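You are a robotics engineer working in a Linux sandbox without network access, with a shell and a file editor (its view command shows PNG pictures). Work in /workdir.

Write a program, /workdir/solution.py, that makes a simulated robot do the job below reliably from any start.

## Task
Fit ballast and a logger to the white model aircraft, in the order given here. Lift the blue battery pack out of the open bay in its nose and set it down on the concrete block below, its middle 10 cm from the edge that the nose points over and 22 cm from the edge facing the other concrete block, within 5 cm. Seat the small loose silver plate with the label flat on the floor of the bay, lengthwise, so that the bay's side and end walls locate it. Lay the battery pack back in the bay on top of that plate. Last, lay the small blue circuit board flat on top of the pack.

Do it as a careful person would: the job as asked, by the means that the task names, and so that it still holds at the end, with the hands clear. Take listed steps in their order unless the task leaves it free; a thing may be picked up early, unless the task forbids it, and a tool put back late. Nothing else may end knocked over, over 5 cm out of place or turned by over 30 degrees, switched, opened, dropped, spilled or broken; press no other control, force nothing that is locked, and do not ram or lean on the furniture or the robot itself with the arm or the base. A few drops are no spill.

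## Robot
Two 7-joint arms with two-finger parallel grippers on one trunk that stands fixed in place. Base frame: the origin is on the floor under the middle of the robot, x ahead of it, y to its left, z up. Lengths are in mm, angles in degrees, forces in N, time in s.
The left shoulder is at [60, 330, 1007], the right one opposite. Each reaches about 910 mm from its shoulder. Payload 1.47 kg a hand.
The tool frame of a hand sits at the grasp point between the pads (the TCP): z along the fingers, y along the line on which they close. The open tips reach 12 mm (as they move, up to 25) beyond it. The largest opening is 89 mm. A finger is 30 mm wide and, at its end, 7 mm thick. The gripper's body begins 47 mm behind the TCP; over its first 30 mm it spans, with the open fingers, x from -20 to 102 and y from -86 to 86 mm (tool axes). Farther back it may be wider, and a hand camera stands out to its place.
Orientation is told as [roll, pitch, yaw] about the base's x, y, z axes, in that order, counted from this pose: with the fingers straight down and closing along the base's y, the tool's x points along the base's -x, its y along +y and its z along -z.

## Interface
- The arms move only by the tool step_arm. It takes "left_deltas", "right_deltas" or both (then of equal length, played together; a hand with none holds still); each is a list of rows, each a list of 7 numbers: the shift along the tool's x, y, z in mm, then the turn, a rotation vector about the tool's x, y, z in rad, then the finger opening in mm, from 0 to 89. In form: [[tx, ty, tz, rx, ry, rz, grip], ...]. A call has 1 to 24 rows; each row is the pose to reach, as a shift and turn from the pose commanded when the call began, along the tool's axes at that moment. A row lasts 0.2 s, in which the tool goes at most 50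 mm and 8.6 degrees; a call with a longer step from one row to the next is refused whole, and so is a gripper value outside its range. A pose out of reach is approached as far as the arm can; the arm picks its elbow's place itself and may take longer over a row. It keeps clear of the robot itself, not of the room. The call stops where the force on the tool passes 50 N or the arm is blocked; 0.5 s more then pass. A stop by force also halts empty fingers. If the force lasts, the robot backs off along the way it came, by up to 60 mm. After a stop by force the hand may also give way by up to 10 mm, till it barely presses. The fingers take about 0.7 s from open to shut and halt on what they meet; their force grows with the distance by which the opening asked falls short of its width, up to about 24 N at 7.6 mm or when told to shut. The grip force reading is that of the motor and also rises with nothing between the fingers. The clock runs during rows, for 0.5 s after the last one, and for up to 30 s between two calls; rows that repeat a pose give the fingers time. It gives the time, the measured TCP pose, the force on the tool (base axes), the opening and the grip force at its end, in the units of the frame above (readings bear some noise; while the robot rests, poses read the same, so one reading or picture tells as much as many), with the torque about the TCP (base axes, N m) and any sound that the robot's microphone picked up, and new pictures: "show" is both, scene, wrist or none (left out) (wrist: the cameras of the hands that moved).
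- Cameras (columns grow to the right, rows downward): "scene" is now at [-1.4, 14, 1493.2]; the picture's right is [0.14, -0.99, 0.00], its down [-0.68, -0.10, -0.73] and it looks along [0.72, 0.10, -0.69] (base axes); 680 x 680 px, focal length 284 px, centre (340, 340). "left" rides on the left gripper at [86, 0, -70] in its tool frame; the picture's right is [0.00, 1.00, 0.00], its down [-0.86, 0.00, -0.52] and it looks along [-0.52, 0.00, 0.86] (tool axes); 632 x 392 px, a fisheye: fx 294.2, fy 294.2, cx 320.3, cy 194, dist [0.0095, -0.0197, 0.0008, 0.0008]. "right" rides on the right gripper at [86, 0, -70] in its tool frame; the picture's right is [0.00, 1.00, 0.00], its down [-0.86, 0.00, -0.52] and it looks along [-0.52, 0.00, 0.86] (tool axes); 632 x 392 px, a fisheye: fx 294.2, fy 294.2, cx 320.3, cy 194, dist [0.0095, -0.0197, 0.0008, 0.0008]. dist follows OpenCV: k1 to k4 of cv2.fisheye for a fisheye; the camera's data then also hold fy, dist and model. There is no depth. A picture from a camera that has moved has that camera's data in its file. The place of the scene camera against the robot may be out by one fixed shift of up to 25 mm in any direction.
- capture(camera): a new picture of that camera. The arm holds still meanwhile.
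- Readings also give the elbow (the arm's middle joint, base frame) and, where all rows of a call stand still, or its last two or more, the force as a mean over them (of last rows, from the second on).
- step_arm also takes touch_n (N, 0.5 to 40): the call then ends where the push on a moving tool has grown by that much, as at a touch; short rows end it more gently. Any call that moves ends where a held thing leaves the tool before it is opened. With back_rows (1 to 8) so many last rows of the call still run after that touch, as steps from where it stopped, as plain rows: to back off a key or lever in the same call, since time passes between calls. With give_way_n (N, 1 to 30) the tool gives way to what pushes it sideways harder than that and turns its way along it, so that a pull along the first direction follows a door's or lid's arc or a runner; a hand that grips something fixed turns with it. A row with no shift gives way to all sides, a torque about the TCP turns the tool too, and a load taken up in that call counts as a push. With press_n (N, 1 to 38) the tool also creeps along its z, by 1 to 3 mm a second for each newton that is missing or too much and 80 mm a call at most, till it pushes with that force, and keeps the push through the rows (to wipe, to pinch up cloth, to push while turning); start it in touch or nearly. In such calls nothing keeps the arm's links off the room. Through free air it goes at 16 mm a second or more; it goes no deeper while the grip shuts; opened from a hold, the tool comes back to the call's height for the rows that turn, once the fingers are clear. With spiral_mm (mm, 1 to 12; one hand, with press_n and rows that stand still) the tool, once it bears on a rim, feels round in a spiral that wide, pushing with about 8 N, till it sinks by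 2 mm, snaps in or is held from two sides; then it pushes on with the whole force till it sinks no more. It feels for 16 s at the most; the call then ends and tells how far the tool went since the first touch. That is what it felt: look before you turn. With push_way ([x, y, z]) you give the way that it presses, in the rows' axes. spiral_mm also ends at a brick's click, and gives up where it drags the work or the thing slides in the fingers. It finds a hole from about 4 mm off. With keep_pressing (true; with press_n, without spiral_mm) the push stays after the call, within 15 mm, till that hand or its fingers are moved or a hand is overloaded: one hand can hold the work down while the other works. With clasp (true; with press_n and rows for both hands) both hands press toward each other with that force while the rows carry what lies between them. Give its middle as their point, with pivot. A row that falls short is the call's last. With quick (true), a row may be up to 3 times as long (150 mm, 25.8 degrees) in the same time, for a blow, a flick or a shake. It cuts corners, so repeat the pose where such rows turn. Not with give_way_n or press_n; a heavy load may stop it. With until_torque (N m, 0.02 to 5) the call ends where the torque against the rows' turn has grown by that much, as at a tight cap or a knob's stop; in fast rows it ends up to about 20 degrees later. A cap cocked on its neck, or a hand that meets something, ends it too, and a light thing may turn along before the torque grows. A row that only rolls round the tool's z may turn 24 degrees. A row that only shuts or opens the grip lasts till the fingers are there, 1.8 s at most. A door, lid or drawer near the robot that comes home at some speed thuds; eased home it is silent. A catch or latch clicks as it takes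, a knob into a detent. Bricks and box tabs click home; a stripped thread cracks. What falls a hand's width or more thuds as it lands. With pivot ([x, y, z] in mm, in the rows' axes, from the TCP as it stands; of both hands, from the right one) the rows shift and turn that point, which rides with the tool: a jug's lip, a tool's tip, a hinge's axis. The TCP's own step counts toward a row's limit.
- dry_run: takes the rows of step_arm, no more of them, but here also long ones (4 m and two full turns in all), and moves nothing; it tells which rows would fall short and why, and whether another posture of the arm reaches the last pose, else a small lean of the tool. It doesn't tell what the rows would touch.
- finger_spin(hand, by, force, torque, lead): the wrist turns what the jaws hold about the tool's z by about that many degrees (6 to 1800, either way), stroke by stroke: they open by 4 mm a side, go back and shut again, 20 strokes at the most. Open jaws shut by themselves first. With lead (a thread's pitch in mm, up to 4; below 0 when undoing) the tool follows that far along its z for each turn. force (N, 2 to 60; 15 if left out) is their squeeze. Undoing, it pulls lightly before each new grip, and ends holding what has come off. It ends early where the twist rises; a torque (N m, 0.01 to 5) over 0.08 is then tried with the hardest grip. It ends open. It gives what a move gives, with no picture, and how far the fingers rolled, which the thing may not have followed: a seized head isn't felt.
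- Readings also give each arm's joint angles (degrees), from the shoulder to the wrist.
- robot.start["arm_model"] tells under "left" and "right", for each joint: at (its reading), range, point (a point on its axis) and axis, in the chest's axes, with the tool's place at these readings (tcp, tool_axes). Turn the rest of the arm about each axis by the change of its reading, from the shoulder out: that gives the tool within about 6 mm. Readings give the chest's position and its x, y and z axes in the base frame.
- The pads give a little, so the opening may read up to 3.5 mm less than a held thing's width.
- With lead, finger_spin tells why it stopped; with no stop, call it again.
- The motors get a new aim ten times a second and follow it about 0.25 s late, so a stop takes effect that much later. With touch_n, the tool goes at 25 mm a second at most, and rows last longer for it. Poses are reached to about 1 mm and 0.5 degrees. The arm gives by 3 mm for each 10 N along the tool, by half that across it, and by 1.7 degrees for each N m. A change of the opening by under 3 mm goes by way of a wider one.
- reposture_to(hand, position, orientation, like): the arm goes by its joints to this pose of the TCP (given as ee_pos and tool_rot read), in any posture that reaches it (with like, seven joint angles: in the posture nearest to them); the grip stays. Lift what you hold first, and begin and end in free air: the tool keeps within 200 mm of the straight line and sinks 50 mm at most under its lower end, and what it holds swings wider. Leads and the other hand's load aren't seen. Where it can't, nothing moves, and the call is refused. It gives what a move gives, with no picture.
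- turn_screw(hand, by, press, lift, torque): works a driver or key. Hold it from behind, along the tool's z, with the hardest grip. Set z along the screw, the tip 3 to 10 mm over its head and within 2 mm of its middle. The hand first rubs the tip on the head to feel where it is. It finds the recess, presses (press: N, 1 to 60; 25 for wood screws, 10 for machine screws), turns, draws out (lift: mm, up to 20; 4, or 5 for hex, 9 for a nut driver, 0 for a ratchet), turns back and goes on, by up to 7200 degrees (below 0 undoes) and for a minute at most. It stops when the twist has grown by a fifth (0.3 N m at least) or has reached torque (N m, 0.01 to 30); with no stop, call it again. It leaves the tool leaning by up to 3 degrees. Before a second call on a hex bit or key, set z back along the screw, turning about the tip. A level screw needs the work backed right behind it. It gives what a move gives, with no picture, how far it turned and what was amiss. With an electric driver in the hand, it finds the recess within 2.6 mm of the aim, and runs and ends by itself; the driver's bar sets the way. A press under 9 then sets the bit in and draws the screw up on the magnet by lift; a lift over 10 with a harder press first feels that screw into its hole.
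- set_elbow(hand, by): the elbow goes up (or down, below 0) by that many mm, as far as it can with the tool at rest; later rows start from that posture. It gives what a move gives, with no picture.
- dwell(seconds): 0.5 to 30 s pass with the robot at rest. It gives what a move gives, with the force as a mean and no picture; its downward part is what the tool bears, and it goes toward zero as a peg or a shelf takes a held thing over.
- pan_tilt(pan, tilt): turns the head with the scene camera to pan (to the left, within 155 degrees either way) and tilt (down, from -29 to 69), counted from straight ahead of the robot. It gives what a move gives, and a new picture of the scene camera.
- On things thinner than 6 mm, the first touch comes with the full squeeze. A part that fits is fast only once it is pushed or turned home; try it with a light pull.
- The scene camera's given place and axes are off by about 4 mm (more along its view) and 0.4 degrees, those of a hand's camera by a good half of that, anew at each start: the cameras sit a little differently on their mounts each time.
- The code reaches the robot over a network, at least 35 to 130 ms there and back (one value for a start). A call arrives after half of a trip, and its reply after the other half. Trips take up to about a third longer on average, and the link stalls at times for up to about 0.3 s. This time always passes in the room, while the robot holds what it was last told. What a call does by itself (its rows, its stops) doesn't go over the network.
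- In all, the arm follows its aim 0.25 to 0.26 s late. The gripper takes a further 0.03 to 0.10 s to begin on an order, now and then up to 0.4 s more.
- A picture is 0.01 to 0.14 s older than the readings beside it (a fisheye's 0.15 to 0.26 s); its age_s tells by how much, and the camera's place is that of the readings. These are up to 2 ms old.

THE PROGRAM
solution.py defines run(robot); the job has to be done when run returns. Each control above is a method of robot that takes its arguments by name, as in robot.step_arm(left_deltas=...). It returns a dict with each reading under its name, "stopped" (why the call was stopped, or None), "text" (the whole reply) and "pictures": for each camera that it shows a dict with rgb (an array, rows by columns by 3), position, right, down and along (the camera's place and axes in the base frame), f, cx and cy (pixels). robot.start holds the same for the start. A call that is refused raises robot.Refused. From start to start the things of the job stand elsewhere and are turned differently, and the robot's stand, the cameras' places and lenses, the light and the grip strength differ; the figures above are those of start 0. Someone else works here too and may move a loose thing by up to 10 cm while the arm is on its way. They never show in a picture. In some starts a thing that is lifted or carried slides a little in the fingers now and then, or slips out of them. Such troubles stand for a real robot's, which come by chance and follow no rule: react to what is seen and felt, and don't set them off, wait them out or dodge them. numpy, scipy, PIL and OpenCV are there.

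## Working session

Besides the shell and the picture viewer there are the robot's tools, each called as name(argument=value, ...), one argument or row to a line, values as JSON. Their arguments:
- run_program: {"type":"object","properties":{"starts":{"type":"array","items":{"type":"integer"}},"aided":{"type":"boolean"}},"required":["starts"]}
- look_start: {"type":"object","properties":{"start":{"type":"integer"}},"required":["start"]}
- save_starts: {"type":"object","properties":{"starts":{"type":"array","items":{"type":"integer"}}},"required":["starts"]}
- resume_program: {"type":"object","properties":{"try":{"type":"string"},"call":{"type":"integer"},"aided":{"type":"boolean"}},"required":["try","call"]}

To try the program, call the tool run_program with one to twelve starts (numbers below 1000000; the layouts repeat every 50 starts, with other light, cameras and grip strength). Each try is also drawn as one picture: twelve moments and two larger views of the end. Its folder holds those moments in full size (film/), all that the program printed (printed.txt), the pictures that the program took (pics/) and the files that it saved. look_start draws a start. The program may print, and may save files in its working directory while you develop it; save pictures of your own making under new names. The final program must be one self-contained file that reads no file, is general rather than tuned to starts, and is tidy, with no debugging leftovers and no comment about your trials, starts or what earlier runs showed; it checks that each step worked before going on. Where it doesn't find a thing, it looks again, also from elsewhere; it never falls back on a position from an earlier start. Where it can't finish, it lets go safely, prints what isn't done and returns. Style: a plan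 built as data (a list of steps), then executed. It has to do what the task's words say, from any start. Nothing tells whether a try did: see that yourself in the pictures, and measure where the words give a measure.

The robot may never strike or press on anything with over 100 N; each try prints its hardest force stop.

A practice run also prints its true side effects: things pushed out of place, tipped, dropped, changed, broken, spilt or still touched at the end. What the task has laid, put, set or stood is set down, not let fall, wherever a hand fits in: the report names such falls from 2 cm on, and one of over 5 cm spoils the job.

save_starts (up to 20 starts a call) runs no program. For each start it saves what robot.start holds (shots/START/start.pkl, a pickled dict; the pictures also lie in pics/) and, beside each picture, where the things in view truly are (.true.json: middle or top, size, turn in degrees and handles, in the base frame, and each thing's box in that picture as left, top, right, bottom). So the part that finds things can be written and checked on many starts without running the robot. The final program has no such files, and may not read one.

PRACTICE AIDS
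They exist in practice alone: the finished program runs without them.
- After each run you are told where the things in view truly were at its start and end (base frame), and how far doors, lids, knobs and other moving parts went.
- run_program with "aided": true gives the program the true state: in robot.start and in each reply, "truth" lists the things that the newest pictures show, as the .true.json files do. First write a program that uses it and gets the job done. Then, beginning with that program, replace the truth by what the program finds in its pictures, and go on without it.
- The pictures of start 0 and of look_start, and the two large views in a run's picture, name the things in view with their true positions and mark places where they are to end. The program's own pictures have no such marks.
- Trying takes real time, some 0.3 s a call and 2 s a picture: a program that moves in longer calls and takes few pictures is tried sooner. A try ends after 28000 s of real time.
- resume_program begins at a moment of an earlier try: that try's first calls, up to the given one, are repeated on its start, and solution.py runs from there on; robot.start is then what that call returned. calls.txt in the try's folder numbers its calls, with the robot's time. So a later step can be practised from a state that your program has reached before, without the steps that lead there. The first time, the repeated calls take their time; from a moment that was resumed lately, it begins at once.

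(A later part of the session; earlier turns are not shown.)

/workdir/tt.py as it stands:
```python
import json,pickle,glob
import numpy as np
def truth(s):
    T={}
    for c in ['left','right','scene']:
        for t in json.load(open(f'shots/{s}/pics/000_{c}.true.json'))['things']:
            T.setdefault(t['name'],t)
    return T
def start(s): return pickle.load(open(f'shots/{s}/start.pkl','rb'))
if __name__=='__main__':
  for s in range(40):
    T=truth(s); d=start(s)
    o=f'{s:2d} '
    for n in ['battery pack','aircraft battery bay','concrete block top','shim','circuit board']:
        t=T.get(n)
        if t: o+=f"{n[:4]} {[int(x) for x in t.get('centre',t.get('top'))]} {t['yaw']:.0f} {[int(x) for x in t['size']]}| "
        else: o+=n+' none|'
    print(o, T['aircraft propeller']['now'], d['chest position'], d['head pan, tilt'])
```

View /workdir/v/a.png

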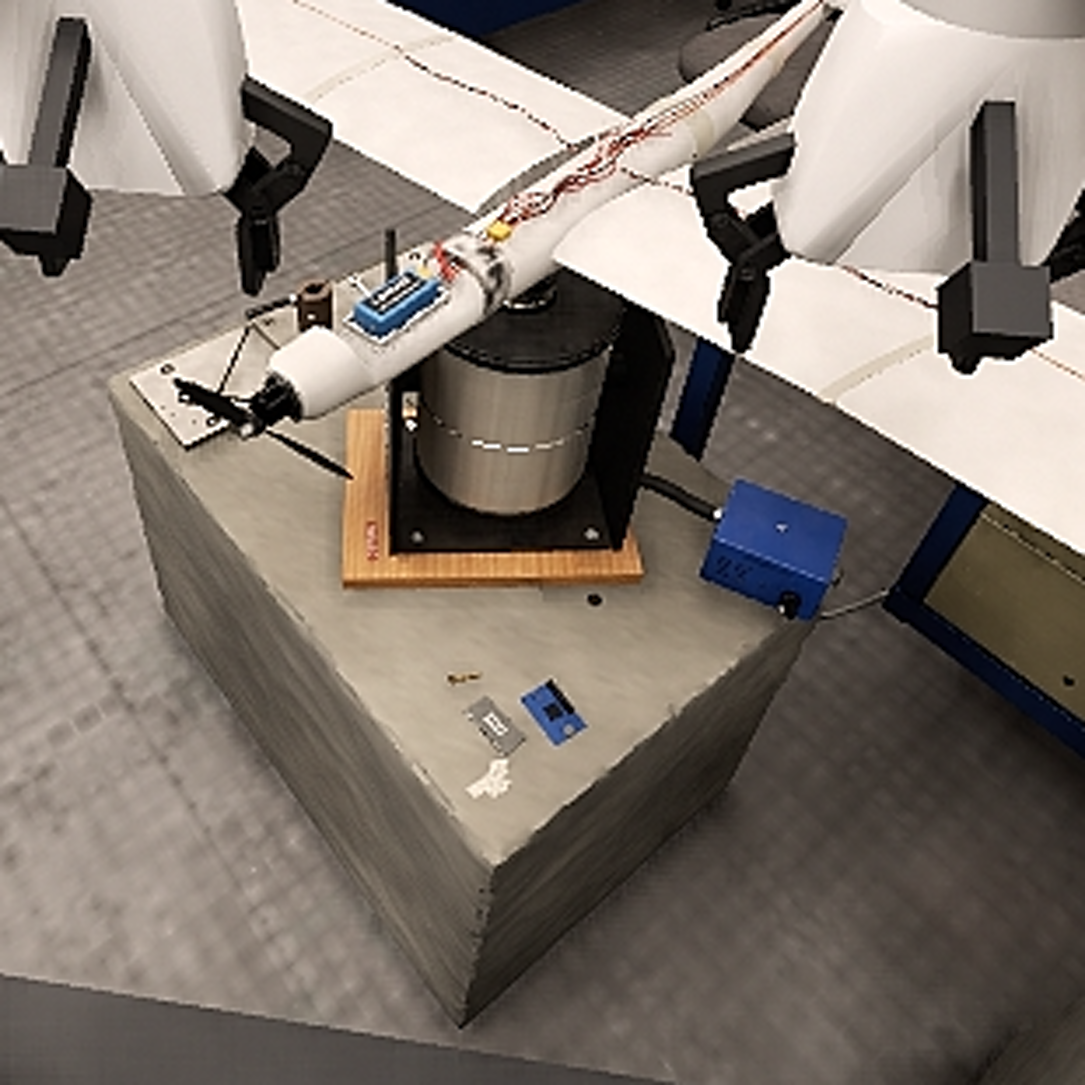

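View /workdir/v/b.png

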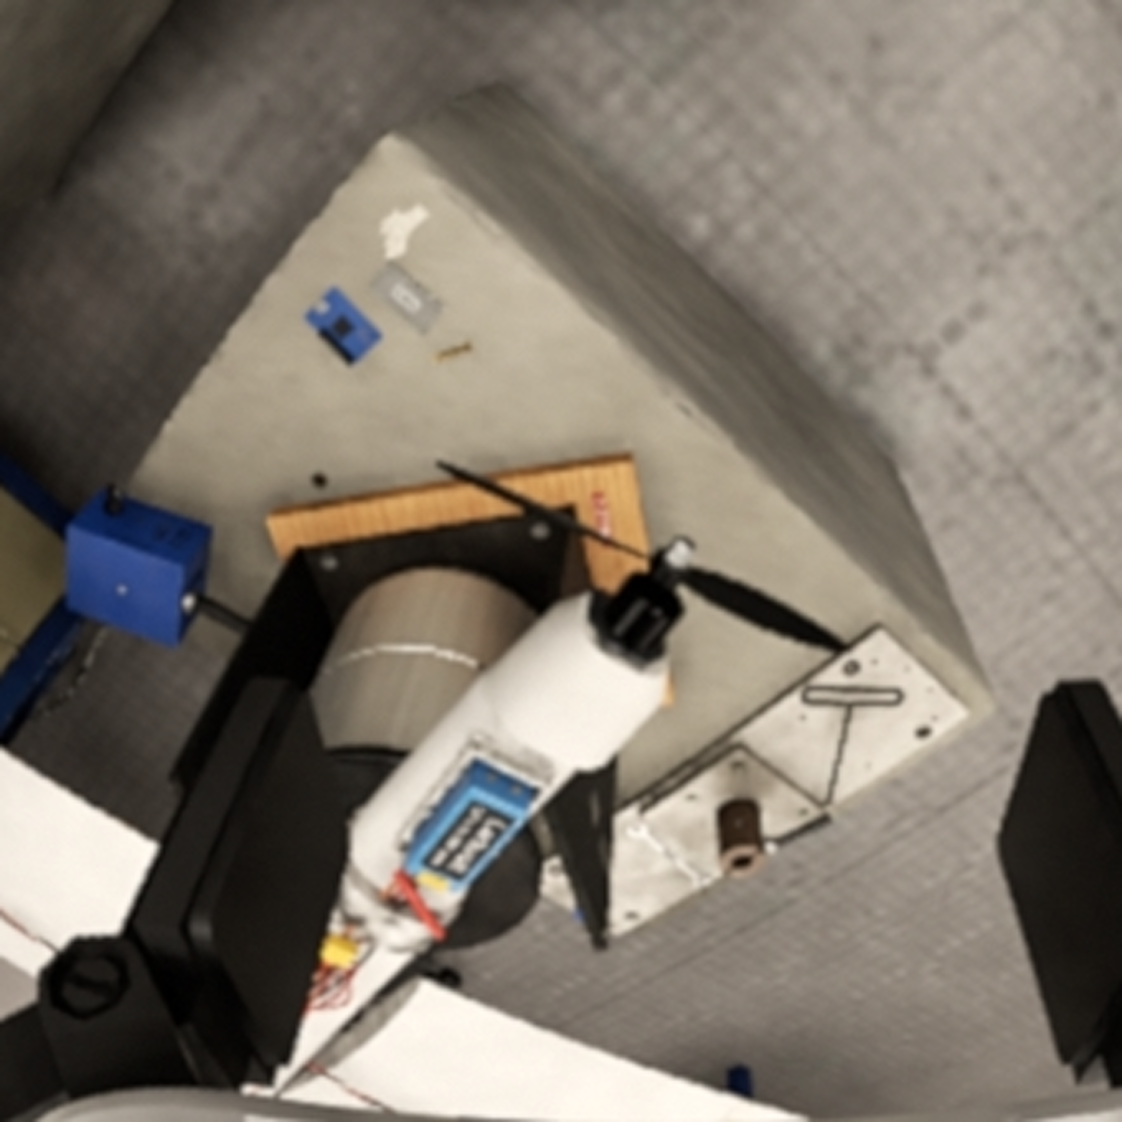

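```bash
cd /workdir; python3 -c "
from tt import *
import cv2
ims=[]
for s in range(1,13):
    d=start(s)
    ims.append(cv2.resize(d['pictures']['scene']['rgb'],(450,450),interpolation=cv2.INTER_AREA))
cv2.imwrite('v/a.png',np.vstack([np.hstack(ims[i*4:i*4+4]) for i in range(3)])[:,:,::-1])
ims=[]
for s in range(1,17):
    d=start(s)
    ims.append(d['pictures']['right']['rgb'][20:340,200:600])
cv2.imwrite('v/b.png',np.vstack([np.hstack(ims[i*4:i*4+4]) for i in range(4)])[:,:,::-1])
for s in range(40):
    d=start(s);p=d['pictures']
    print(s,d['left_ee_pos'],d['right_ee_pos'],d['left_tool_rot'],d['right_tool_rot'],p['scene']['f'],p['scene']['rgb'].shape,p['left']['f'],p['left']['cx'],p['left']['cy'],p['right']['f'],p['right']['rgb'].shape, p['right']['position']-d['right_ee_pos'],p['right']['along'])
"
```

```text
0 [356.3, 162.3, 1217.4] [357.8, -159.4, 1209.6] [0.0, 0.0, 0.0] [0.0, 0.0, 0.0] 284.1 (680, 680, 3) 294.2 320.3 194.0 294.2 (392, 632, 3) [-85.8   1.4  69.8] [ 5.163e-01 -4.000e-04 -8.564e-01]
1 [328.4, 213.3, 1264.8] [304.9, -98.2, 1274.9] [0.0, 0.0, 0.0] [0.0, -0.1, 0.0] 312.7 (680, 680, 3) 294.2 320.3 194.0 294.2 (392, 632, 3) [-83.9  -0.7  69.6] [ 0.5192  0.0013 -0.8546]
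2 [348.1, 179.5, 1269.2] [310.3, -79.6, 1240.2] [0.0, 0.0, 0.0] [0.0, 0.0, 0.0] 348.4 (680, 680, 3) 294.2 320.3 194.0 294.2 (392, 632, 3) [-84.7  -1.6  69.8] [ 5.162e-01  2.000e-04 -8.564e-01]
3 [344.7, 186.3, 1244.9] [302.7, -104.6, 1302.2] [0.0, 0.0, 0.0] [0.0, 0.0, 0.0] 253.4 (680, 680, 3) 294.2 320.3 194.0 294.2 (392, 632, 3) [-84.1   0.6  69.9] [ 5.179e-01 -8.000e-04 -8.554e-01]
4 [353.9, 168.0, 1225.5] [305.7, -95.9, 1288.2] [0.0, 0.0, 0.0] [0.0, 0.0, 0.0] 255.0 (680, 680, 3) 294.2 320.3 194.0 294.2 (392, 632, 3) [-84.5  -0.7  70.2] [ 5.167e-01 -5.000e-04 -8.562e-01]
5 [285.8, 145.1, 1303.7] [298.7, -116.1, 1293.1] [0.0, 0.0, 0.0] [0.0, 0.0, 0.0] 276.4 (680, 680, 3) 294.2 320.3 194.0 294.2 (392, 632, 3) [-84.   -0.9  69.8] [ 5.174e-01  7.000e-04 -8.557e-01]
6 [274.6, 165.0, 1303.8] [361.1, -151.4, 1223.7] [0.0, 0.0, 0.0] [0.0, 0.0, 0.0] 343.4 (680, 680, 3) 294.2 320.3 194.0 294.2 (392, 632, 3) [-85.5  -2.3  69.8] [ 5.159e-01  7.000e-04 -8.566e-01]
7 [364.1, 144.2, 1215.5] [351.4, -172.8, 1267.0] [0.0, 0.0, 0.0] [0.0, 0.0, 0.0] 281.9 (680, 680, 3) 294.2 320.3 194.0 294.2 (392, 632, 3) [-86.6   1.1  69.7] [ 5.163e-01  6.000e-04 -8.565e-01]
8 [355.9, 163.6, 1240.1] [357.6, -159.7, 1220.6] [0.0, -0.1, 0.0] [0.0, 0.0, 0.0] 289.9 (680, 680, 3) 294.2 320.3 194.0 294.2 (392, 632, 3) [-84.   -0.5  69.9] [ 5.178e-01 -4.000e-04 -8.555e-01]
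9 [346.4, 182.5, 1267.3] [360.3, -153.2, 1215.9] [0.0, 0.0, 0.0] [0.0, 0.0, 0.0] 271.6 (680, 680, 3) 294.2 320.3 194.0 294.2 (392, 632, 3) [-87.2  -1.1  69.6] [ 0.5165 -0.0013 -0.8562]
10 [347.5, 180.8, 1205.9] [294.2, -126.8, 1269.4] [0.0, 0.0, 0.0] [0.0, -0.1, 0.1] 352.8 (680, 680, 3) 294.2 320.3 194.0 294.2 (392, 632, 3) [-87.1   1.6  69.7] [ 5.173e-01 -3.000e-04 -8.558e-01]
11 [364.7, 142.5, 1206.5] [285.1, -146.5, 1278.8] [0.0, 0.0, 0.0] [0.0, 0.0, 0.0] 308.4 (680, 680, 3) 294.2 320.3 194.0 294.2 (392, 632, 3) [-85.4   1.2  70.2] [ 5.174e-01 -6.000e-04 -8.557e-01]
12 [277.4, 160.5, 1296.0] [299.8, -112.8, 1257.9] [0.0, 0.0, 0.0] [0.1, -0.1, 0.0] 292.5 (680, 680, 3) 294.2 320.3 194.0 294.2 (392, 632, 3) [-83.8  -1.1  69.7] [ 0.5174  0.0013 -0.8557]
13 [288.3, 140.0, 1279.1] [375.9, -109.4, 1241.8] [0.0, 0.0, 0.0] [0.0, 0.0, 0.0] 253.4 (680, 680, 3) 294.2 320.3 194.0 294.2 (392, 632, 3) [-84.2   0.1  69.9] [ 5.176e-01  7.000e-04 -8.556e-01]
14 [373.5, 117.8, 1217.7] [365.7, -140.1, 1227.3] [0.0, 0.0, 0.0] [0.0, 0.0, 0.0] 256.4 (680, 680, 3) 294.2 320.3 194.0 294.2 (392, 632, 3) [-85.4   1.2  69.8] [ 5.164e-01 -2.000e-04 -8.563e-01]
15 [359.6, 154.6, 1184.5] [294.3, -126.8, 1292.4] [0.0, 0.0, 0.0] [0.0, 0.0, 0.0] 264.4 (680, 680, 3) 294.2 320.3 194.0 294.2 (392, 632, 3) [-85.3  -2.   69.8] [ 0.5172 -0.0013 -0.8558]
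16 [349.8, 176.0, 1208.4] [299.9, -112.9, 1295.9] [0.1, 0.0, 0.0] [0.0, 0.0, 0.0] 341.6 (680, 680, 3) 294.2 320.3 194.0 294.2 (392, 632, 3) [-85.1  -1.3  69.7] [ 5.168e-01  6.000e-04 -8.561e-01]
17 [337.1, 199.1, 1241.2] [311.7, -74.3, 1274.0] [0.0, 0.0, 0.0] [0.0, -0.2, 0.1] 258.8 (680, 680, 3) 294.2 320.3 194.0 294.2 (392, 632, 3) [-86.9  -1.4  69.6] [ 5.198e-01  1.000e-04 -8.543e-01]
18 [336.6, 199.5, 1241.2] [365.2, -141.2, 1232.5] [0.1, -0.1, 0.0] [0.0, 0.0, 0.0] 343.2 (680, 680, 3) 294.2 320.3 194.0 294.2 (392, 632, 3) [-84.6  -1.5  69.8] [ 0.5171  0.0019 -0.8559]
19 [268.7, 174.2, 1301.4] [381.5, -88.8, 1204.6] [-0.1, -0.1, 0.0] [0.0, -0.1, -0.1] 345.1 (680, 680, 3) 294.2 320.3 194.0 294.2 (392, 632, 3) [-86.2   1.6  69.5] [ 5.197e-01 -2.000e-04 -8.544e-01]
20 [364.1, 143.5, 1250.3] [361.7, -149.7, 1184.6] [0.0, 0.0, 0.0] [0.0, 0.0, 0.0] 345.7 (680, 680, 3) 294.2 320.3 194.0 294.2 (392, 632, 3) [-84.5   0.7  69.7] [ 0.517  -0.0013 -0.8559]
21 [349.1, 177.3, 1222.5] [307.3, -90.5, 1256.2] [0.0, 0.0, 0.0] [0.0, 0.0, 0.0] 329.7 (680, 680, 3) 294.2 320.3 194.0 294.2 (392, 632, 3) [-85.1  -2.   69.9] [ 0.5185  0.0009 -0.8551]
22 [275.3, 163.5, 1308.6] [367.2, -135.3, 1184.5] [0.0, 0.0, 0.0] [0.0, 0.0, 0.0] 324.7 (680, 680, 3) 294.2 320.3 194.0 294.2 (392, 632, 3) [-84.2   0.6  69.7] [ 0.5186  0.0013 -0.855 ]
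23 [365.9, 139.8, 1184.5] [301.4, -109.1, 1275.4] [0.0, 0.0, 0.0] [0.0, 0.0, 0.0] 258.7 (680, 680, 3) 294.2 320.3 194.0 294.2 (392, 632, 3) [-87.    1.1  69.7] [ 5.171e-01  6.000e-04 -8.559e-01]
24 [359.6, 155.1, 1248.3] [309.1, -84.1, 1246.9] [0.0, 0.0, 0.0] [0.0, 0.0, 0.0] 323.4 (680, 680, 3) 294.2 320.3 194.0 294.2 (392, 632, 3) [-87.    1.   69.8] [ 5.154e-01  6.000e-04 -8.570e-01]
25 [295.0, 125.3, 1275.5] [356.5, -162.0, 1210.7] [0.0, 0.0, 0.0] [0.0, 0.0, 0.0] 317.3 (680, 680, 3) 294.2 320.3 194.0 294.2 (392, 632, 3) [-84.6  -1.8  69.6] [ 5.163e-01  4.000e-04 -8.564e-01]
26 [300.5, 111.6, 1276.5] [367.4, -135.2, 1214.1] [0.0, 0.0, 0.0] [0.0, 0.0, 0.0] 316.4 (680, 680, 3) 294.2 320.3 194.0 294.2 (392, 632, 3) [-86.1  -1.4  69.9] [ 5.17e-01  8.00e-04 -8.56e-01]
27 [277.6, 160.1, 1308.9] [313.3, -67.9, 1254.2] [0.0, 0.0, 0.0] [0.0, 0.0, 0.0] 344.6 (680, 680, 3) 294.2 320.3 194.0 294.2 (392, 632, 3) [-84.    0.5  69.9] [ 5.171e-01  2.000e-04 -8.559e-01]
28 [386.7, 254.2, 1252.5] [299.4, -114.7, 1294.4] [0.0, 0.0, 0.0] [0.0, 0.0, 0.0] 319.7 (680, 680, 3) 294.2 320.3 194.0 294.2 (392, 632, 3) [-85.4   1.1  69.8] [ 5.175e-01  3.000e-04 -8.558e-01]
29 [344.3, 186.8, 1233.9] [380.4, -91.3, 1184.1] [0.0, 0.0, 0.0] [-0.1, -0.1, 0.1] 305.9 (680, 680, 3) 294.2 320.3 194.0 294.2 (392, 632, 3) [-83.8   0.4  69.6] [ 0.5171 -0.0015 -0.8559]
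30 [346.9, 181.3, 1249.8] [301.8, -107.3, 1254.5] [0.0, 0.0, 0.0] [0.0, 0.0, 0.0] 266.9 (680, 680, 3) 294.2 320.3 194.0 294.2 (392, 632, 3) [-83.7   0.9  69.9] [ 5.187e-01 -1.000e-04 -8.550e-01]
31 [293.7, 128.1, 1313.3] [360.8, -152.6, 1211.9] [0.0, 0.0, 0.0] [0.0, 0.0, 0.0] 352.7 (680, 680, 3) 294.2 320.3 194.0 294.2 (392, 632, 3) [-84.8  -1.4  69.8] [ 0.5165 -0.0019 -0.8563]
32 [342.0, 190.9, 1238.8] [318.5, -33.3, 1251.0] [0.0, 0.0, 0.0] [0.0, 0.0, 0.0] 295.7 (680, 680, 3) 294.2 320.3 194.0 294.2 (392, 632, 3) [-86.2   1.2  69.7] [ 0.5176  0.0013 -0.8556]
33 [353.1, 169.6, 1238.5] [376.6, -107.1, 1216.6] [0.0, 0.0, 0.0] [0.0, 0.0, 0.0] 268.6 (680, 680, 3) 294.2 320.3 194.0 294.2 (392, 632, 3) [-85.8   1.2  70. ] [ 0.516  -0.003  -0.8566]
34 [331.9, 207.9, 1284.7] [360.5, -153.1, 1259.5] [0.0, 0.0, 0.0] [0.0, 0.0, 0.0] 287.4 (680, 680, 3) 294.2 320.3 194.0 294.2 (392, 632, 3) [-86.9   1.1  69.7] [ 5.161e-01  8.000e-04 -8.565e-01]
35 [330.2, 210.7, 1256.2] [377.6, -103.3, 1215.9] [0.0, 0.0, 0.0] [0.0, 0.0, 0.0] 305.4 (680, 680, 3) 294.2 320.3 194.0 294.2 (392, 632, 3) [-85.2   1.7  69.5] [ 5.165e-01 -7.000e-04 -8.563e-01]
36 [293.4, 129.0, 1292.7] [305.9, -95.3, 1286.6] [0.0, 0.0, 0.0] [0.0, 0.0, 0.0] 306.5 (680, 680, 3) 294.2 320.3 194.0 294.2 (392, 632, 3) [-87.4  -0.2  69.7] [ 0.5166 -0.0013 -0.8562]
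37 [352.9, 169.2, 1259.6] [303.5, -103.0, 1268.2] [0.0, 0.0, 0.0] [0.1, -0.1, 0.0] 337.1 (680, 680, 3) 294.2 320.3 194.0 294.2 (392, 632, 3) [-86.8  -2.   69.6] [ 0.5176  0.     -0.8555]
38 [325.7, 217.3, 1281.3] [385.7, -67.4, 1184.6] [0.0, 0.0, 0.0] [0.0, 0.0, 0.0] 309.1 (680, 680, 3) 294.2 320.3 194.0 294.2 (392, 632, 3) [-85.8  -1.4  69.7] [ 5.171e-01  1.000e-04 -8.559e-01]
39 [324.8, 218.7, 1210.1] [308.8, -84.6, 1281.5] [0.0, 0.0, 0.0] [0.0, 0.0, 0.0] 273.1 (680, 680, 3) 294.2 320.3 194.0 294.2 (392, 632, 3) [-86.8   0.4  69.7] [ 5.173e-01  2.000e-04 -8.557e-01]
```

View /workdir/v/a.png

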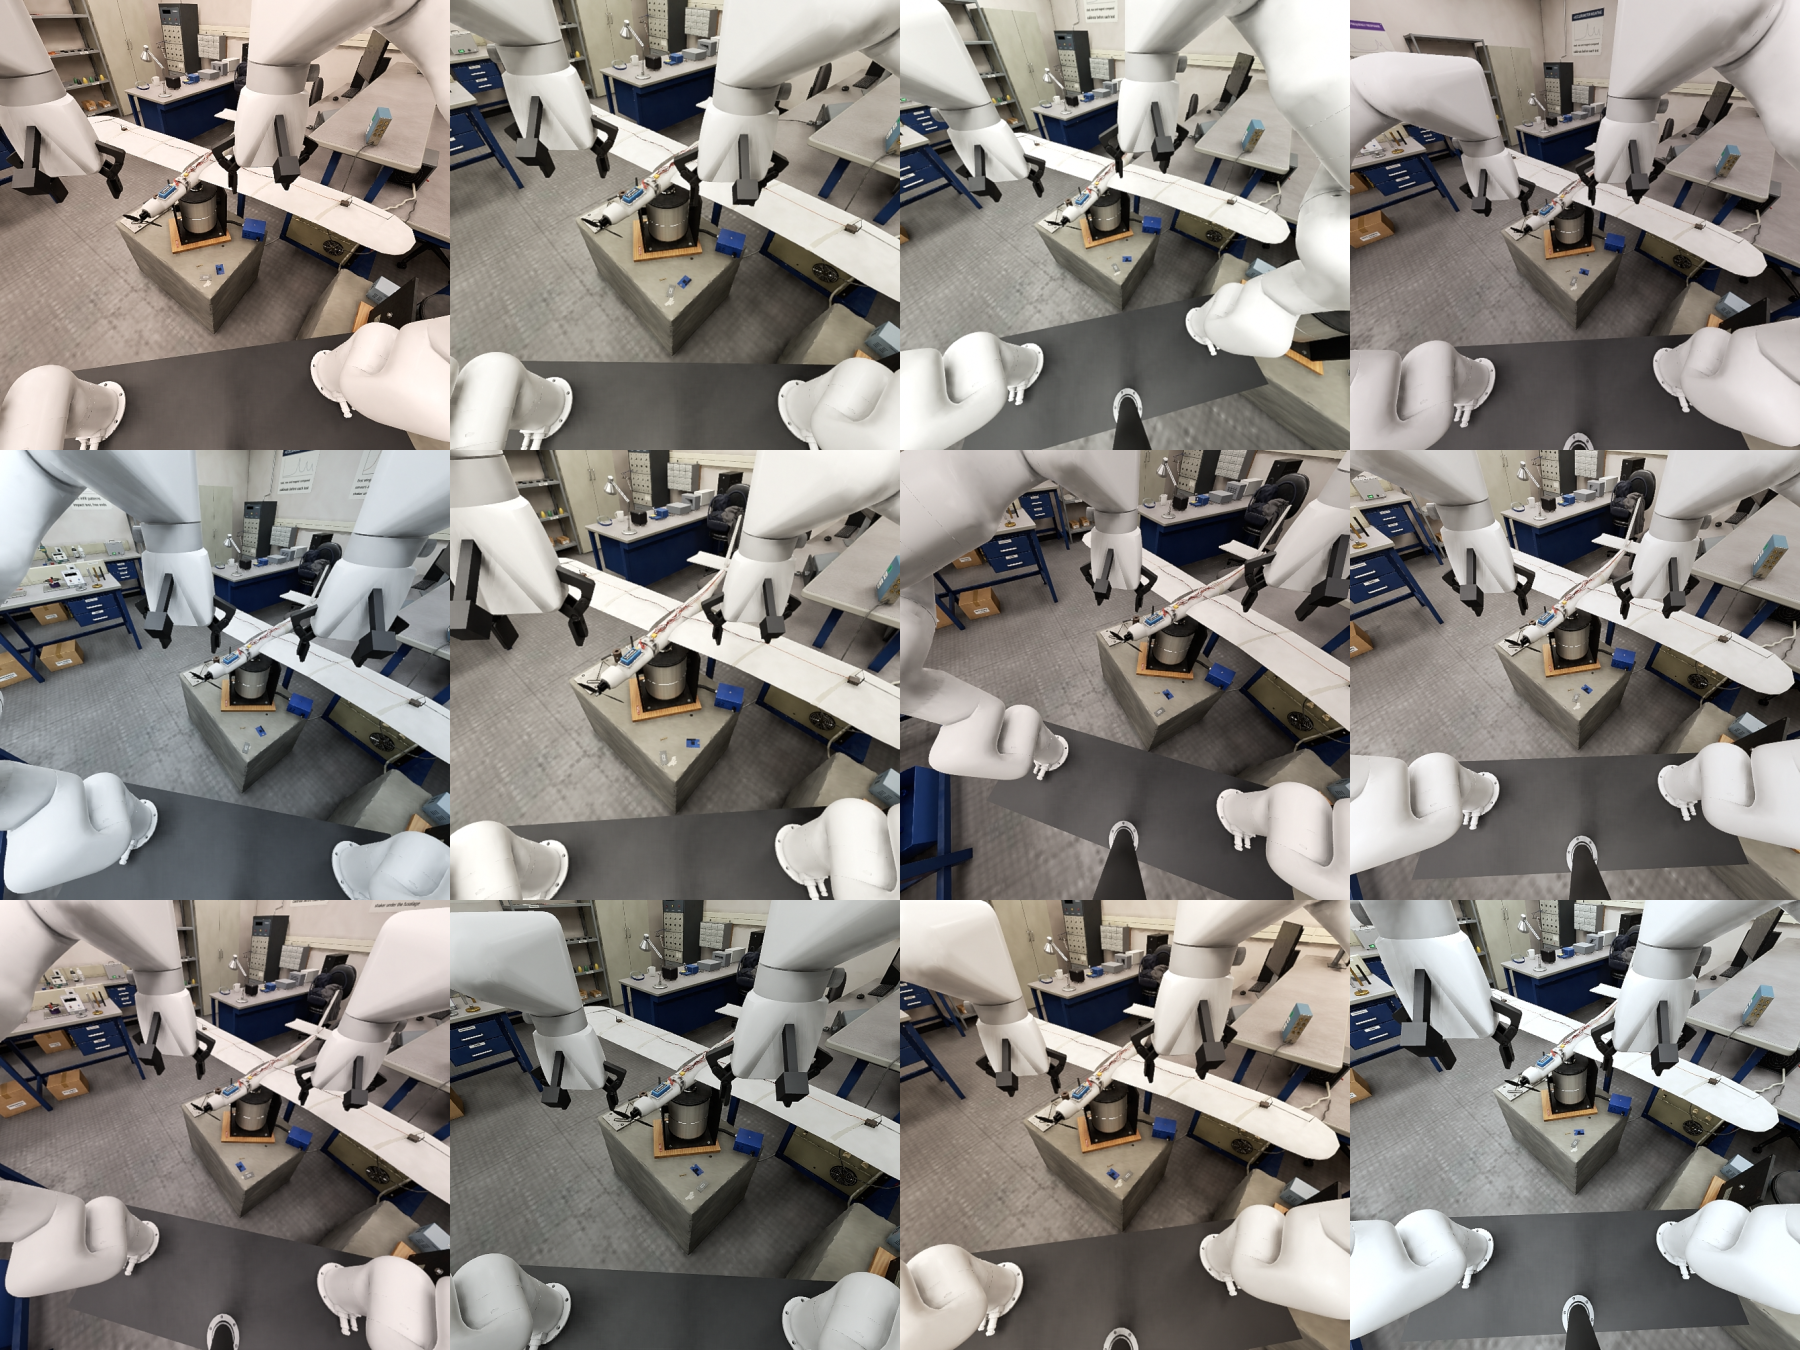

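View /workdir/v/b.png

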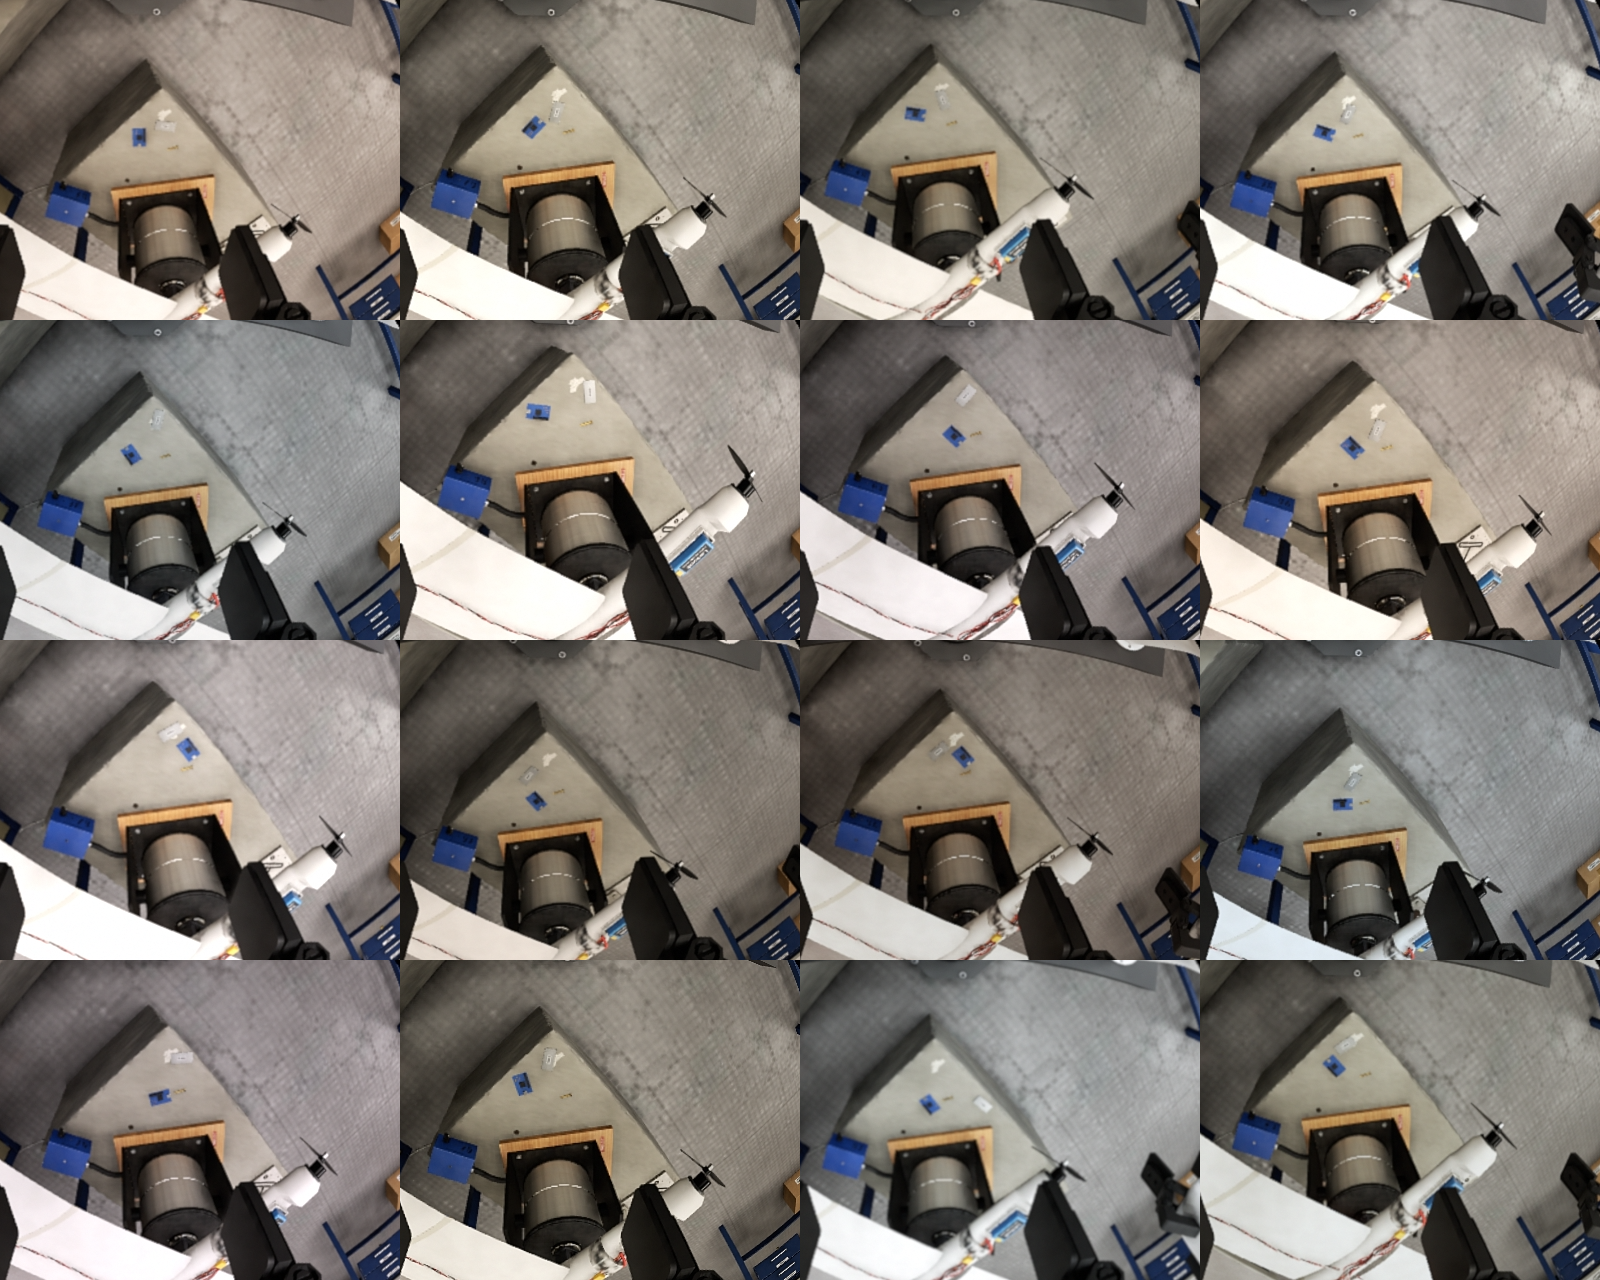

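```bash
cd /workdir; cat > cam.py <<'E'
import numpy as np, cv2, json
def project(pic,P):
    P=np.asarray(P,float)
    d=P-np.asarray(pic['position'])
    x=d@np.asarray(pic['right']);y=d@np.asarray(pic['down']);z=d@np.asarray(pic['along'])
    if pic.get('model')=='fisheye':
        r=np.hypot(x,y)+1e-9; t=np.arctan2(r,z);k=pic['dist'];t2=t*t
        td=t*(1+t2*(k[0]+t2*(k[1]+t2*(k[2]+t2*k[3]))))
        return np.stack([pic['cx']+pic['f']*td*x/r,pic['cy']+pic['fy']*td*y/r],-1)
    z=np.maximum(z,1e-3)
    return np.stack([pic['cx']+pic['f']*x/z,pic['cy']+pic['f']*y/z],-1)
def ray(pic,uv):
    uv=np.asarray(uv,float)
    x=(uv[...,0]-pic['cx'])/pic['f'];y=(uv[...,1]-pic['cy'])/pic.get('fy',pic['f'])
    if pic.get('model')=='fisheye':
        td=np.hypot(x,y)+1e-9;t=td.copy();k=pic['dist']
        for _ in range(10):
            t2=t*t;t=td/(1+t2*(k[0]+t2*(k[1]+t2*(k[2]+t2*k[3]))))
        s=np.sin(t)/td;x,y,z=x*s,y*s,np.cos(t)
    else: z=np.ones_like(x)
    d=x[...,None]*np.asarray(pic['right'])+y[...,None]*np.asarray(pic['down'])+z[...,None]*np.asarray(pic['along'])
    return d/np.linalg.norm(d,axis=-1,keepdims=True)
def onplane(pic,uv,z):
    d=ray(pic,uv);p=np.asarray(pic['position'])
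    return p+d*((z-p[2])/d[...,2])[...,None]
def tri(obs):
    A=np.zeros((3,3));b=np.zeros(3)
    for pic,uv in obs:
        d=ray(pic,uv);M=np.eye(3)-np.outer(d,d);A+=M;b+=M@np.asarray(pic['position'])
    return np.linalg.solve(A,b)
def top(pic,c,z,w,h,res,yaw=-90,interp=cv2.INTER_CUBIC):
    # image right = direction yaw; image up = yaw+90
    a=np.radians(yaw);ex=np.array([np.cos(a),np.sin(a),0]);ey=np.array([np.sin(a),-np.cos(a),0])
    u=(np.arange(int(w/res))-int(w/res)/2+.5)*res;v=(np.arange(int(h/res))-int(h/res)/2+.5)*res
    P=np.array([c[0],c[1],z])+u[None,:,None]*ex+v[:,None,None]*ey
    m=project(pic,P).astype(np.float32)
    return cv2.remap(pic['rgb'],m[...,0],m[...,1],interp)
def load(path):
    p=json.load(open(path[:-4]+'.json'));p['rgb']=cv2.imread(path)[:,:,::-1].copy()
    for k in ['position','right','down','along']: p[k]=np.array(p[k])
    return p
def save(n,im): cv2.imwrite(n,np.ascontiguousarray(im[:,:,::-1]) if im.ndim==3 else im)
E
python3 -c "
from tt import *
from cam import *
d=start(0)
ims=[]
for c,z in [('right',550),('scene',985)]:
    im=top(d['pictures'][c],(600,-100),z,1200,1200,1.5).copy()
    for x in range(0,1201,100):
        r=int((1200-x)/1.5);cv2.line(im,(0,r),(800,r),(0,255,0),1);cv2.putText(im,str(x),(0,r),0,.4,(255,255,0))
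    for y in range(-700,501,100):
        r=int((500-y)/1.5);cv2.line(im,(r,0),(r,800),(0,255,0),1);cv2.putText(im,str(y),(r,12),0,.4,(255,255,0))
    ims.append(im)
save('v/a.png',np.hstack(ims))
print(onplane(d['pictures']['scene'],[[340,525],[450,545]],740))
"
```

```text
[[ 177.62803462   39.03742005  740.        ]
 [ 173.587926   -204.58648417  740.        ]]
```

View /workdir/v/a.png

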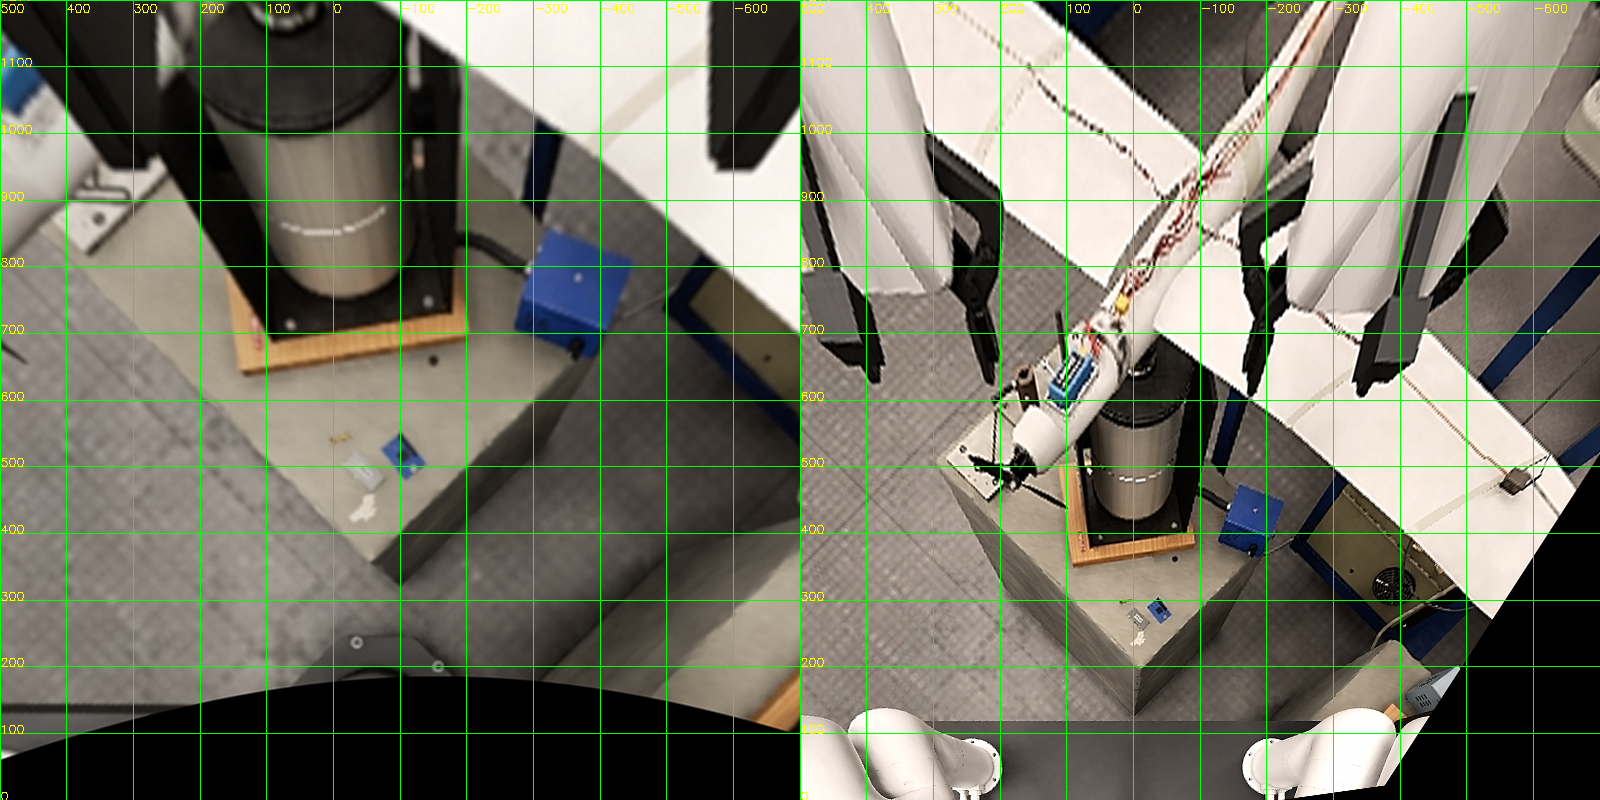

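```bash
cd /workdir; cat > base.py <<'E'
import numpy as np, cv2, json, pickle
from scipy.spatial.transform import Rotation as Rot
R0=np.diag([-1.,1,-1])
def ori(yaw,lean=0,side=0):
    return Rot.from_euler('z',yaw,degrees=True).as_matrix()@Rot.from_euler('y',lean,degrees=True).as_matrix()@Rot.from_euler('x',side,degrees=True).as_matrix()@R0
class Arm:
    def __init__(s,robot,h):
        s.r=robot;s.h=h;s.last=robot.start;s.grip=89;s.sync()
    def sync(s): s.p=s.pos();s.R=s.rot()
    def pos(s): return np.array(s.last[s.h+'_ee_pos'])
    def rot(s): return Rot.from_euler('xyz',s.last[s.h+'_tool_rot'],degrees=True).as_matrix()@R0
    def rep(s,tag=''):
        L=s.last;h=s.h
        print(tag,h,'t',L['time'],'cmd',np.round(s.p,1),'pos',L[h+'_ee_pos'],L[h+'_tool_rot'],'F',L[h+'_contact_force'],'T',L[h+'_ft_torque'],'w',L[h+'_grip_width'],L[h+'_grip_force'],'q',L[h+'_joint angles'],'e',L[h+'_elbow'],L['stopped'])
    def go(s,p=None,R=None,grip=None,mm=35,deg=7,hold=0,**kw):
        p=s.p if p is None else np.array(p,float);R=s.R if R is None else R
        if grip is not None: s.grip=grip
        show=kw.pop('show',None)
        while True:
            d=s.R.T@(p-s.p);w=Rot.from_matrix(s.R.T@R).as_rotvec()
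            n=max(1,int(np.ceil(max(np.linalg.norm(d)/mm,np.degrees(np.linalg.norm(w))/deg))))
            m=min(n,24-hold)
            rows=[[*(d*i/n),*(w*i/n),s.grip] for i in range(1,m+1)]
            rows=[[float(x) for x in r] for r in rows]
            k=dict(kw)
            if m==n:
                rows+=[rows[-1]]*hold
                if show:k['show']=show
            s.last=s.r.step_arm(**{s.h+'_deltas':rows},**k)
            s.p=s.p+s.R@d*m/n;s.R=s.R@Rot.from_rotvec(w*m/n).as_matrix()
            s.rep()
            if s.last['stopped']: s.sync();return s.last
            if m==n: return s.last
E
cat > e1.py <<'E'
def run(robot):
    L=Arm(robot,'left');R=Arm(robot,'right')
    r=L.go([560,96,1150],ori(-34),show='both');print(r['text']);print(r.keys())
    L.go([593,74,1100],show='wrist')
    L.go([593,74,1050],show='wrist')
    L.go([593,74,1070],ori(56),show='both')
    L.go([593,74,1070],ori(146),show='both')
    print(robot.dry_run(left_deltas=[[0,0,-100,0,0,0,89],[400,0,-100,0,0,0,89]]))
    L.go([593,74,1120],ori(146),show='wrist')
    L.go([400,200,1200],ori(60))
    R.go([400,-120,1100],ori(30),show='wrist')
    R.go([400,-120,950],ori(45,-30),show='both')
    R.go([420,-80,850],ori(45,-30),show='wrist')
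    R.go([420,-80,750],ori(30,-10),show='wrist')
    R.go([500,-60,700],ori(30,0),show='both')
    R.go([490,-46,630],ori(46,0),show='both')
    R.go([490,-46,590],ori(46,0),show='wrist')
    R.go([513,-104,610],ori(39,0),show='wrist')
    R.go([420,-80,750],ori(30,0))
E
cat base.py e1.py > solution.py
```

```text
(no output)
```

run_program(
  starts=[0],
  aided=true,
)

```text
start 0: the program ran to its end; ended at 29 s after 17 calls; force stops 0; side effects: none; picture: runs/003_start0/film.png
truly, at the start (base frame, mm): battery pack middle [593.0, 74.0, 1005.0], turned -124.0 degrees; concrete block top top [537.0, -14.0, 550.0], turned -135.0 degrees; shim middle [490.0, -46.0, 552.0], turned 46.0 degrees; aircraft battery bay top [593.0, 74.0, 994.0], turned -124.0 degrees; circuit board middle [513.0, -104.0, 554.0], turned -141.0 degrees; aircraft propeller middle [474.0, 163.0, 976.0], turned to -0.0 degrees (shut 0.0, open 360.0); right wing middle [563.0, -396.0, 979.0], turned to 0.0 degrees (shut -5.0, open 5.0)
truly, at the end (base frame, mm): battery pack middle [593.0, 74.0, 1005.0], turned -124.0 degrees; concrete block top top [537.0, -14.0, 550.0], turned -135.0 degrees; shim middle [490.0, -46.0, 552.0], turned 46.0 degrees; aircraft battery bay top [593.0, 74.0, 994.0], turned -124.0 degrees; circuit board middle [513.0, -104.0, 554.0], turned -141.0 degrees; size five bolt middle [538.0, -12.0, 553.0], turned -70.0 degrees; aircraft propeller middle [474.0, 163.0, 976.0], turned to -0.0 degrees (shut 0.0, open 360.0); blue cooling blower speed dial middle [657.0, -351.0, 585.0], turned to 0.0 degrees (shut 0.0, open 100.0); blue blower air hose middle [775.0, -225.0, 610.0]; right wing middle [563.0, -396.0, 979.0],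 turned to 0.0 degrees (shut -5.0, open 5.0); blue cooling blower middle [726.0, -342.0, 589.0], turned -111.0 degrees
truly, parts that move: aircraft propeller turns from 0 (shut) to 360 (open) degrees: -0 at the start, -0 to -0 on the way, -0 at the end; right wing turns from -5 (shut) to 5 (open) degrees: 0 at the start, 0 to 0 on the way, 0 at the end; model aircraft slides from -6 (shut) to 6 (open) mm: -0 at the start, -0 to -0 on the way, -0 at the end; blue cooling blower speed dial turns from 0 (shut) to 100 (open) degrees: 0 at the start, 0 to 0 on the way, 0 at the end
}
 left t 12.7 cmd [ 593.   74. 1120.] pos [593.1, 73.7, 1118.5] [0.0, 0.0, 146.0] F [-0.8, 0.0, -0.1] T [0.01, 0.06, -0.03] w 88.7 0.1 q [173.7, -45.4, -104.0, 49.4, -46.9, 109.0, 10.8] e [279.8, 305.4, 1206.0] None
 left t 15.8 cmd [ 400.  200. 1200.] pos [400.0, 200.6, 1200.2] [-0.4, 0.0, 60.2] F [-0.1, 0.2, 0.0] T [0.03, 0.04, 0.0] w 88.7 0.0 q [123.1, -51.5, -46.8, 90.9, -42.3, 121.4, -55.8] e [206.1, 480.2, 1219.6] None
 right t 17.5 cmd [ 400. -120. 1100.] pos [399.7, -120.4, 1098.7] [0.1, 0.1, 30.1] F [-0.5, 0.2, -0.5] T [0.02, 0.01, -0.01] w 88.7 0.1 q [73.5, -18.9, -34.4, 110.6, -10.5, 85.3, -168.6] e [73.8, -390.4, 1299.8] None
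 right t 19.2 cmd [ 400. -120.  950.] pos [399.4, -121.5, 948.5] [-0.1, -30.1, 44.9] F [-0.5, -0.2, 0.0] T [0.01, 0.01, 0.0] w 88.7 0.1 q [74.2, -41.7, -49.4, 156.8, -45.3, 29.5, -164.3] e [51.3, -504.7, 1248.3] None
 right t 20.7 cmd [420. -80. 850.] pos [420.4, -80.0, 849.8] [0.0, -30.0, 44.8] F [-0.1, 0.4, -0.3] T [-0.05, -0.01, -0.03] w 88.7 0.0 q [107.3, -11.1, -84.9, 154.5, -47.7, -1.5, -157.1] e [125.2, -365.3, 1293.5] None
 right t 22.1 cmd [420. -80. 750.] pos [421.8, -79.3, 749.5] [0.1, -10.1, 30.3] F [0.7, 0.5, -0.2] T [0.03, -0.05, 0.0] w 88.7 0.1 q [159.1, -27.2, -130.6, 138.9, -58.9, 22.3, -131.9] e [229.3, -352.9, 1250.2] None
 right t 23.2 cmd [500. -60. 700.] pos [501.0, -59.1, 698.8] [0.0, 0.0, 30.1] F [-0.6, 0.7, 0.5] T [0.0, -0.02, 0.02] w 88.7 0.0 q [163.0, -53.9, -128.6, 111.8, -60.4, 46.7, -140.3] e [316.7, -365.6, 1152.5] None
 right t 24.4 cmd [490. -46. 630.] pos [490.1, -45.5, 630.7] [-0.2, 0.0, 46.3] F [0.6, 0.5, -0.6] T [-0.01, -0.02, 0.01] w 88.7 0.2 q [164.6, -67.1, -128.9, 107.3, -74.7, 48.2, -148.4] e [343.3, -363.0, 1094.3] None
 right t 25.4 cmd [490. -46. 590.] pos [496.1, -44.5, 597.8] [-0.9, -0.6, 46.3] F [0.5, -0.3, -0.5] T [-0.04, -0.04, -0.01] w 88.7 0.0 q [165.0, -73.4, -129.4, 103.4, -80.9, 48.8, -146.8] e [351.8, -366.4, 1059.2] None
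 right t 26.5 cmd [ 513. -104.  610.] pos [497.8, -50.1, 608.8] [-0.4, -1.3, 45.6] F [-0.3, 1.7, 0.8] T [-0.2, -0.08, 0.0] w 88.7 0.1 q [162.7, -72.6, -127.9, 105.2, -81.1, 49.0, -146.7] e [346.3, -378.6, 1062.8] stopped in row 2 (right hand): the arm was blocked (forearm on something outside); the commanded pose is now the measured one
 right t 28.8 cmd [420. -80. 750.] pos [421.6, -78.2, 748.8] [-0.2, 0.1, 30.0] F [0.0, -0.4, -0.7] T [-0.01, 0.0, -0.01] w 88.7 0.0 q [144.9, -51.8, -109.3, 129.3, -67.0, 53.8, -130.2] e [287.4, -428.7, 1174.0] None
```

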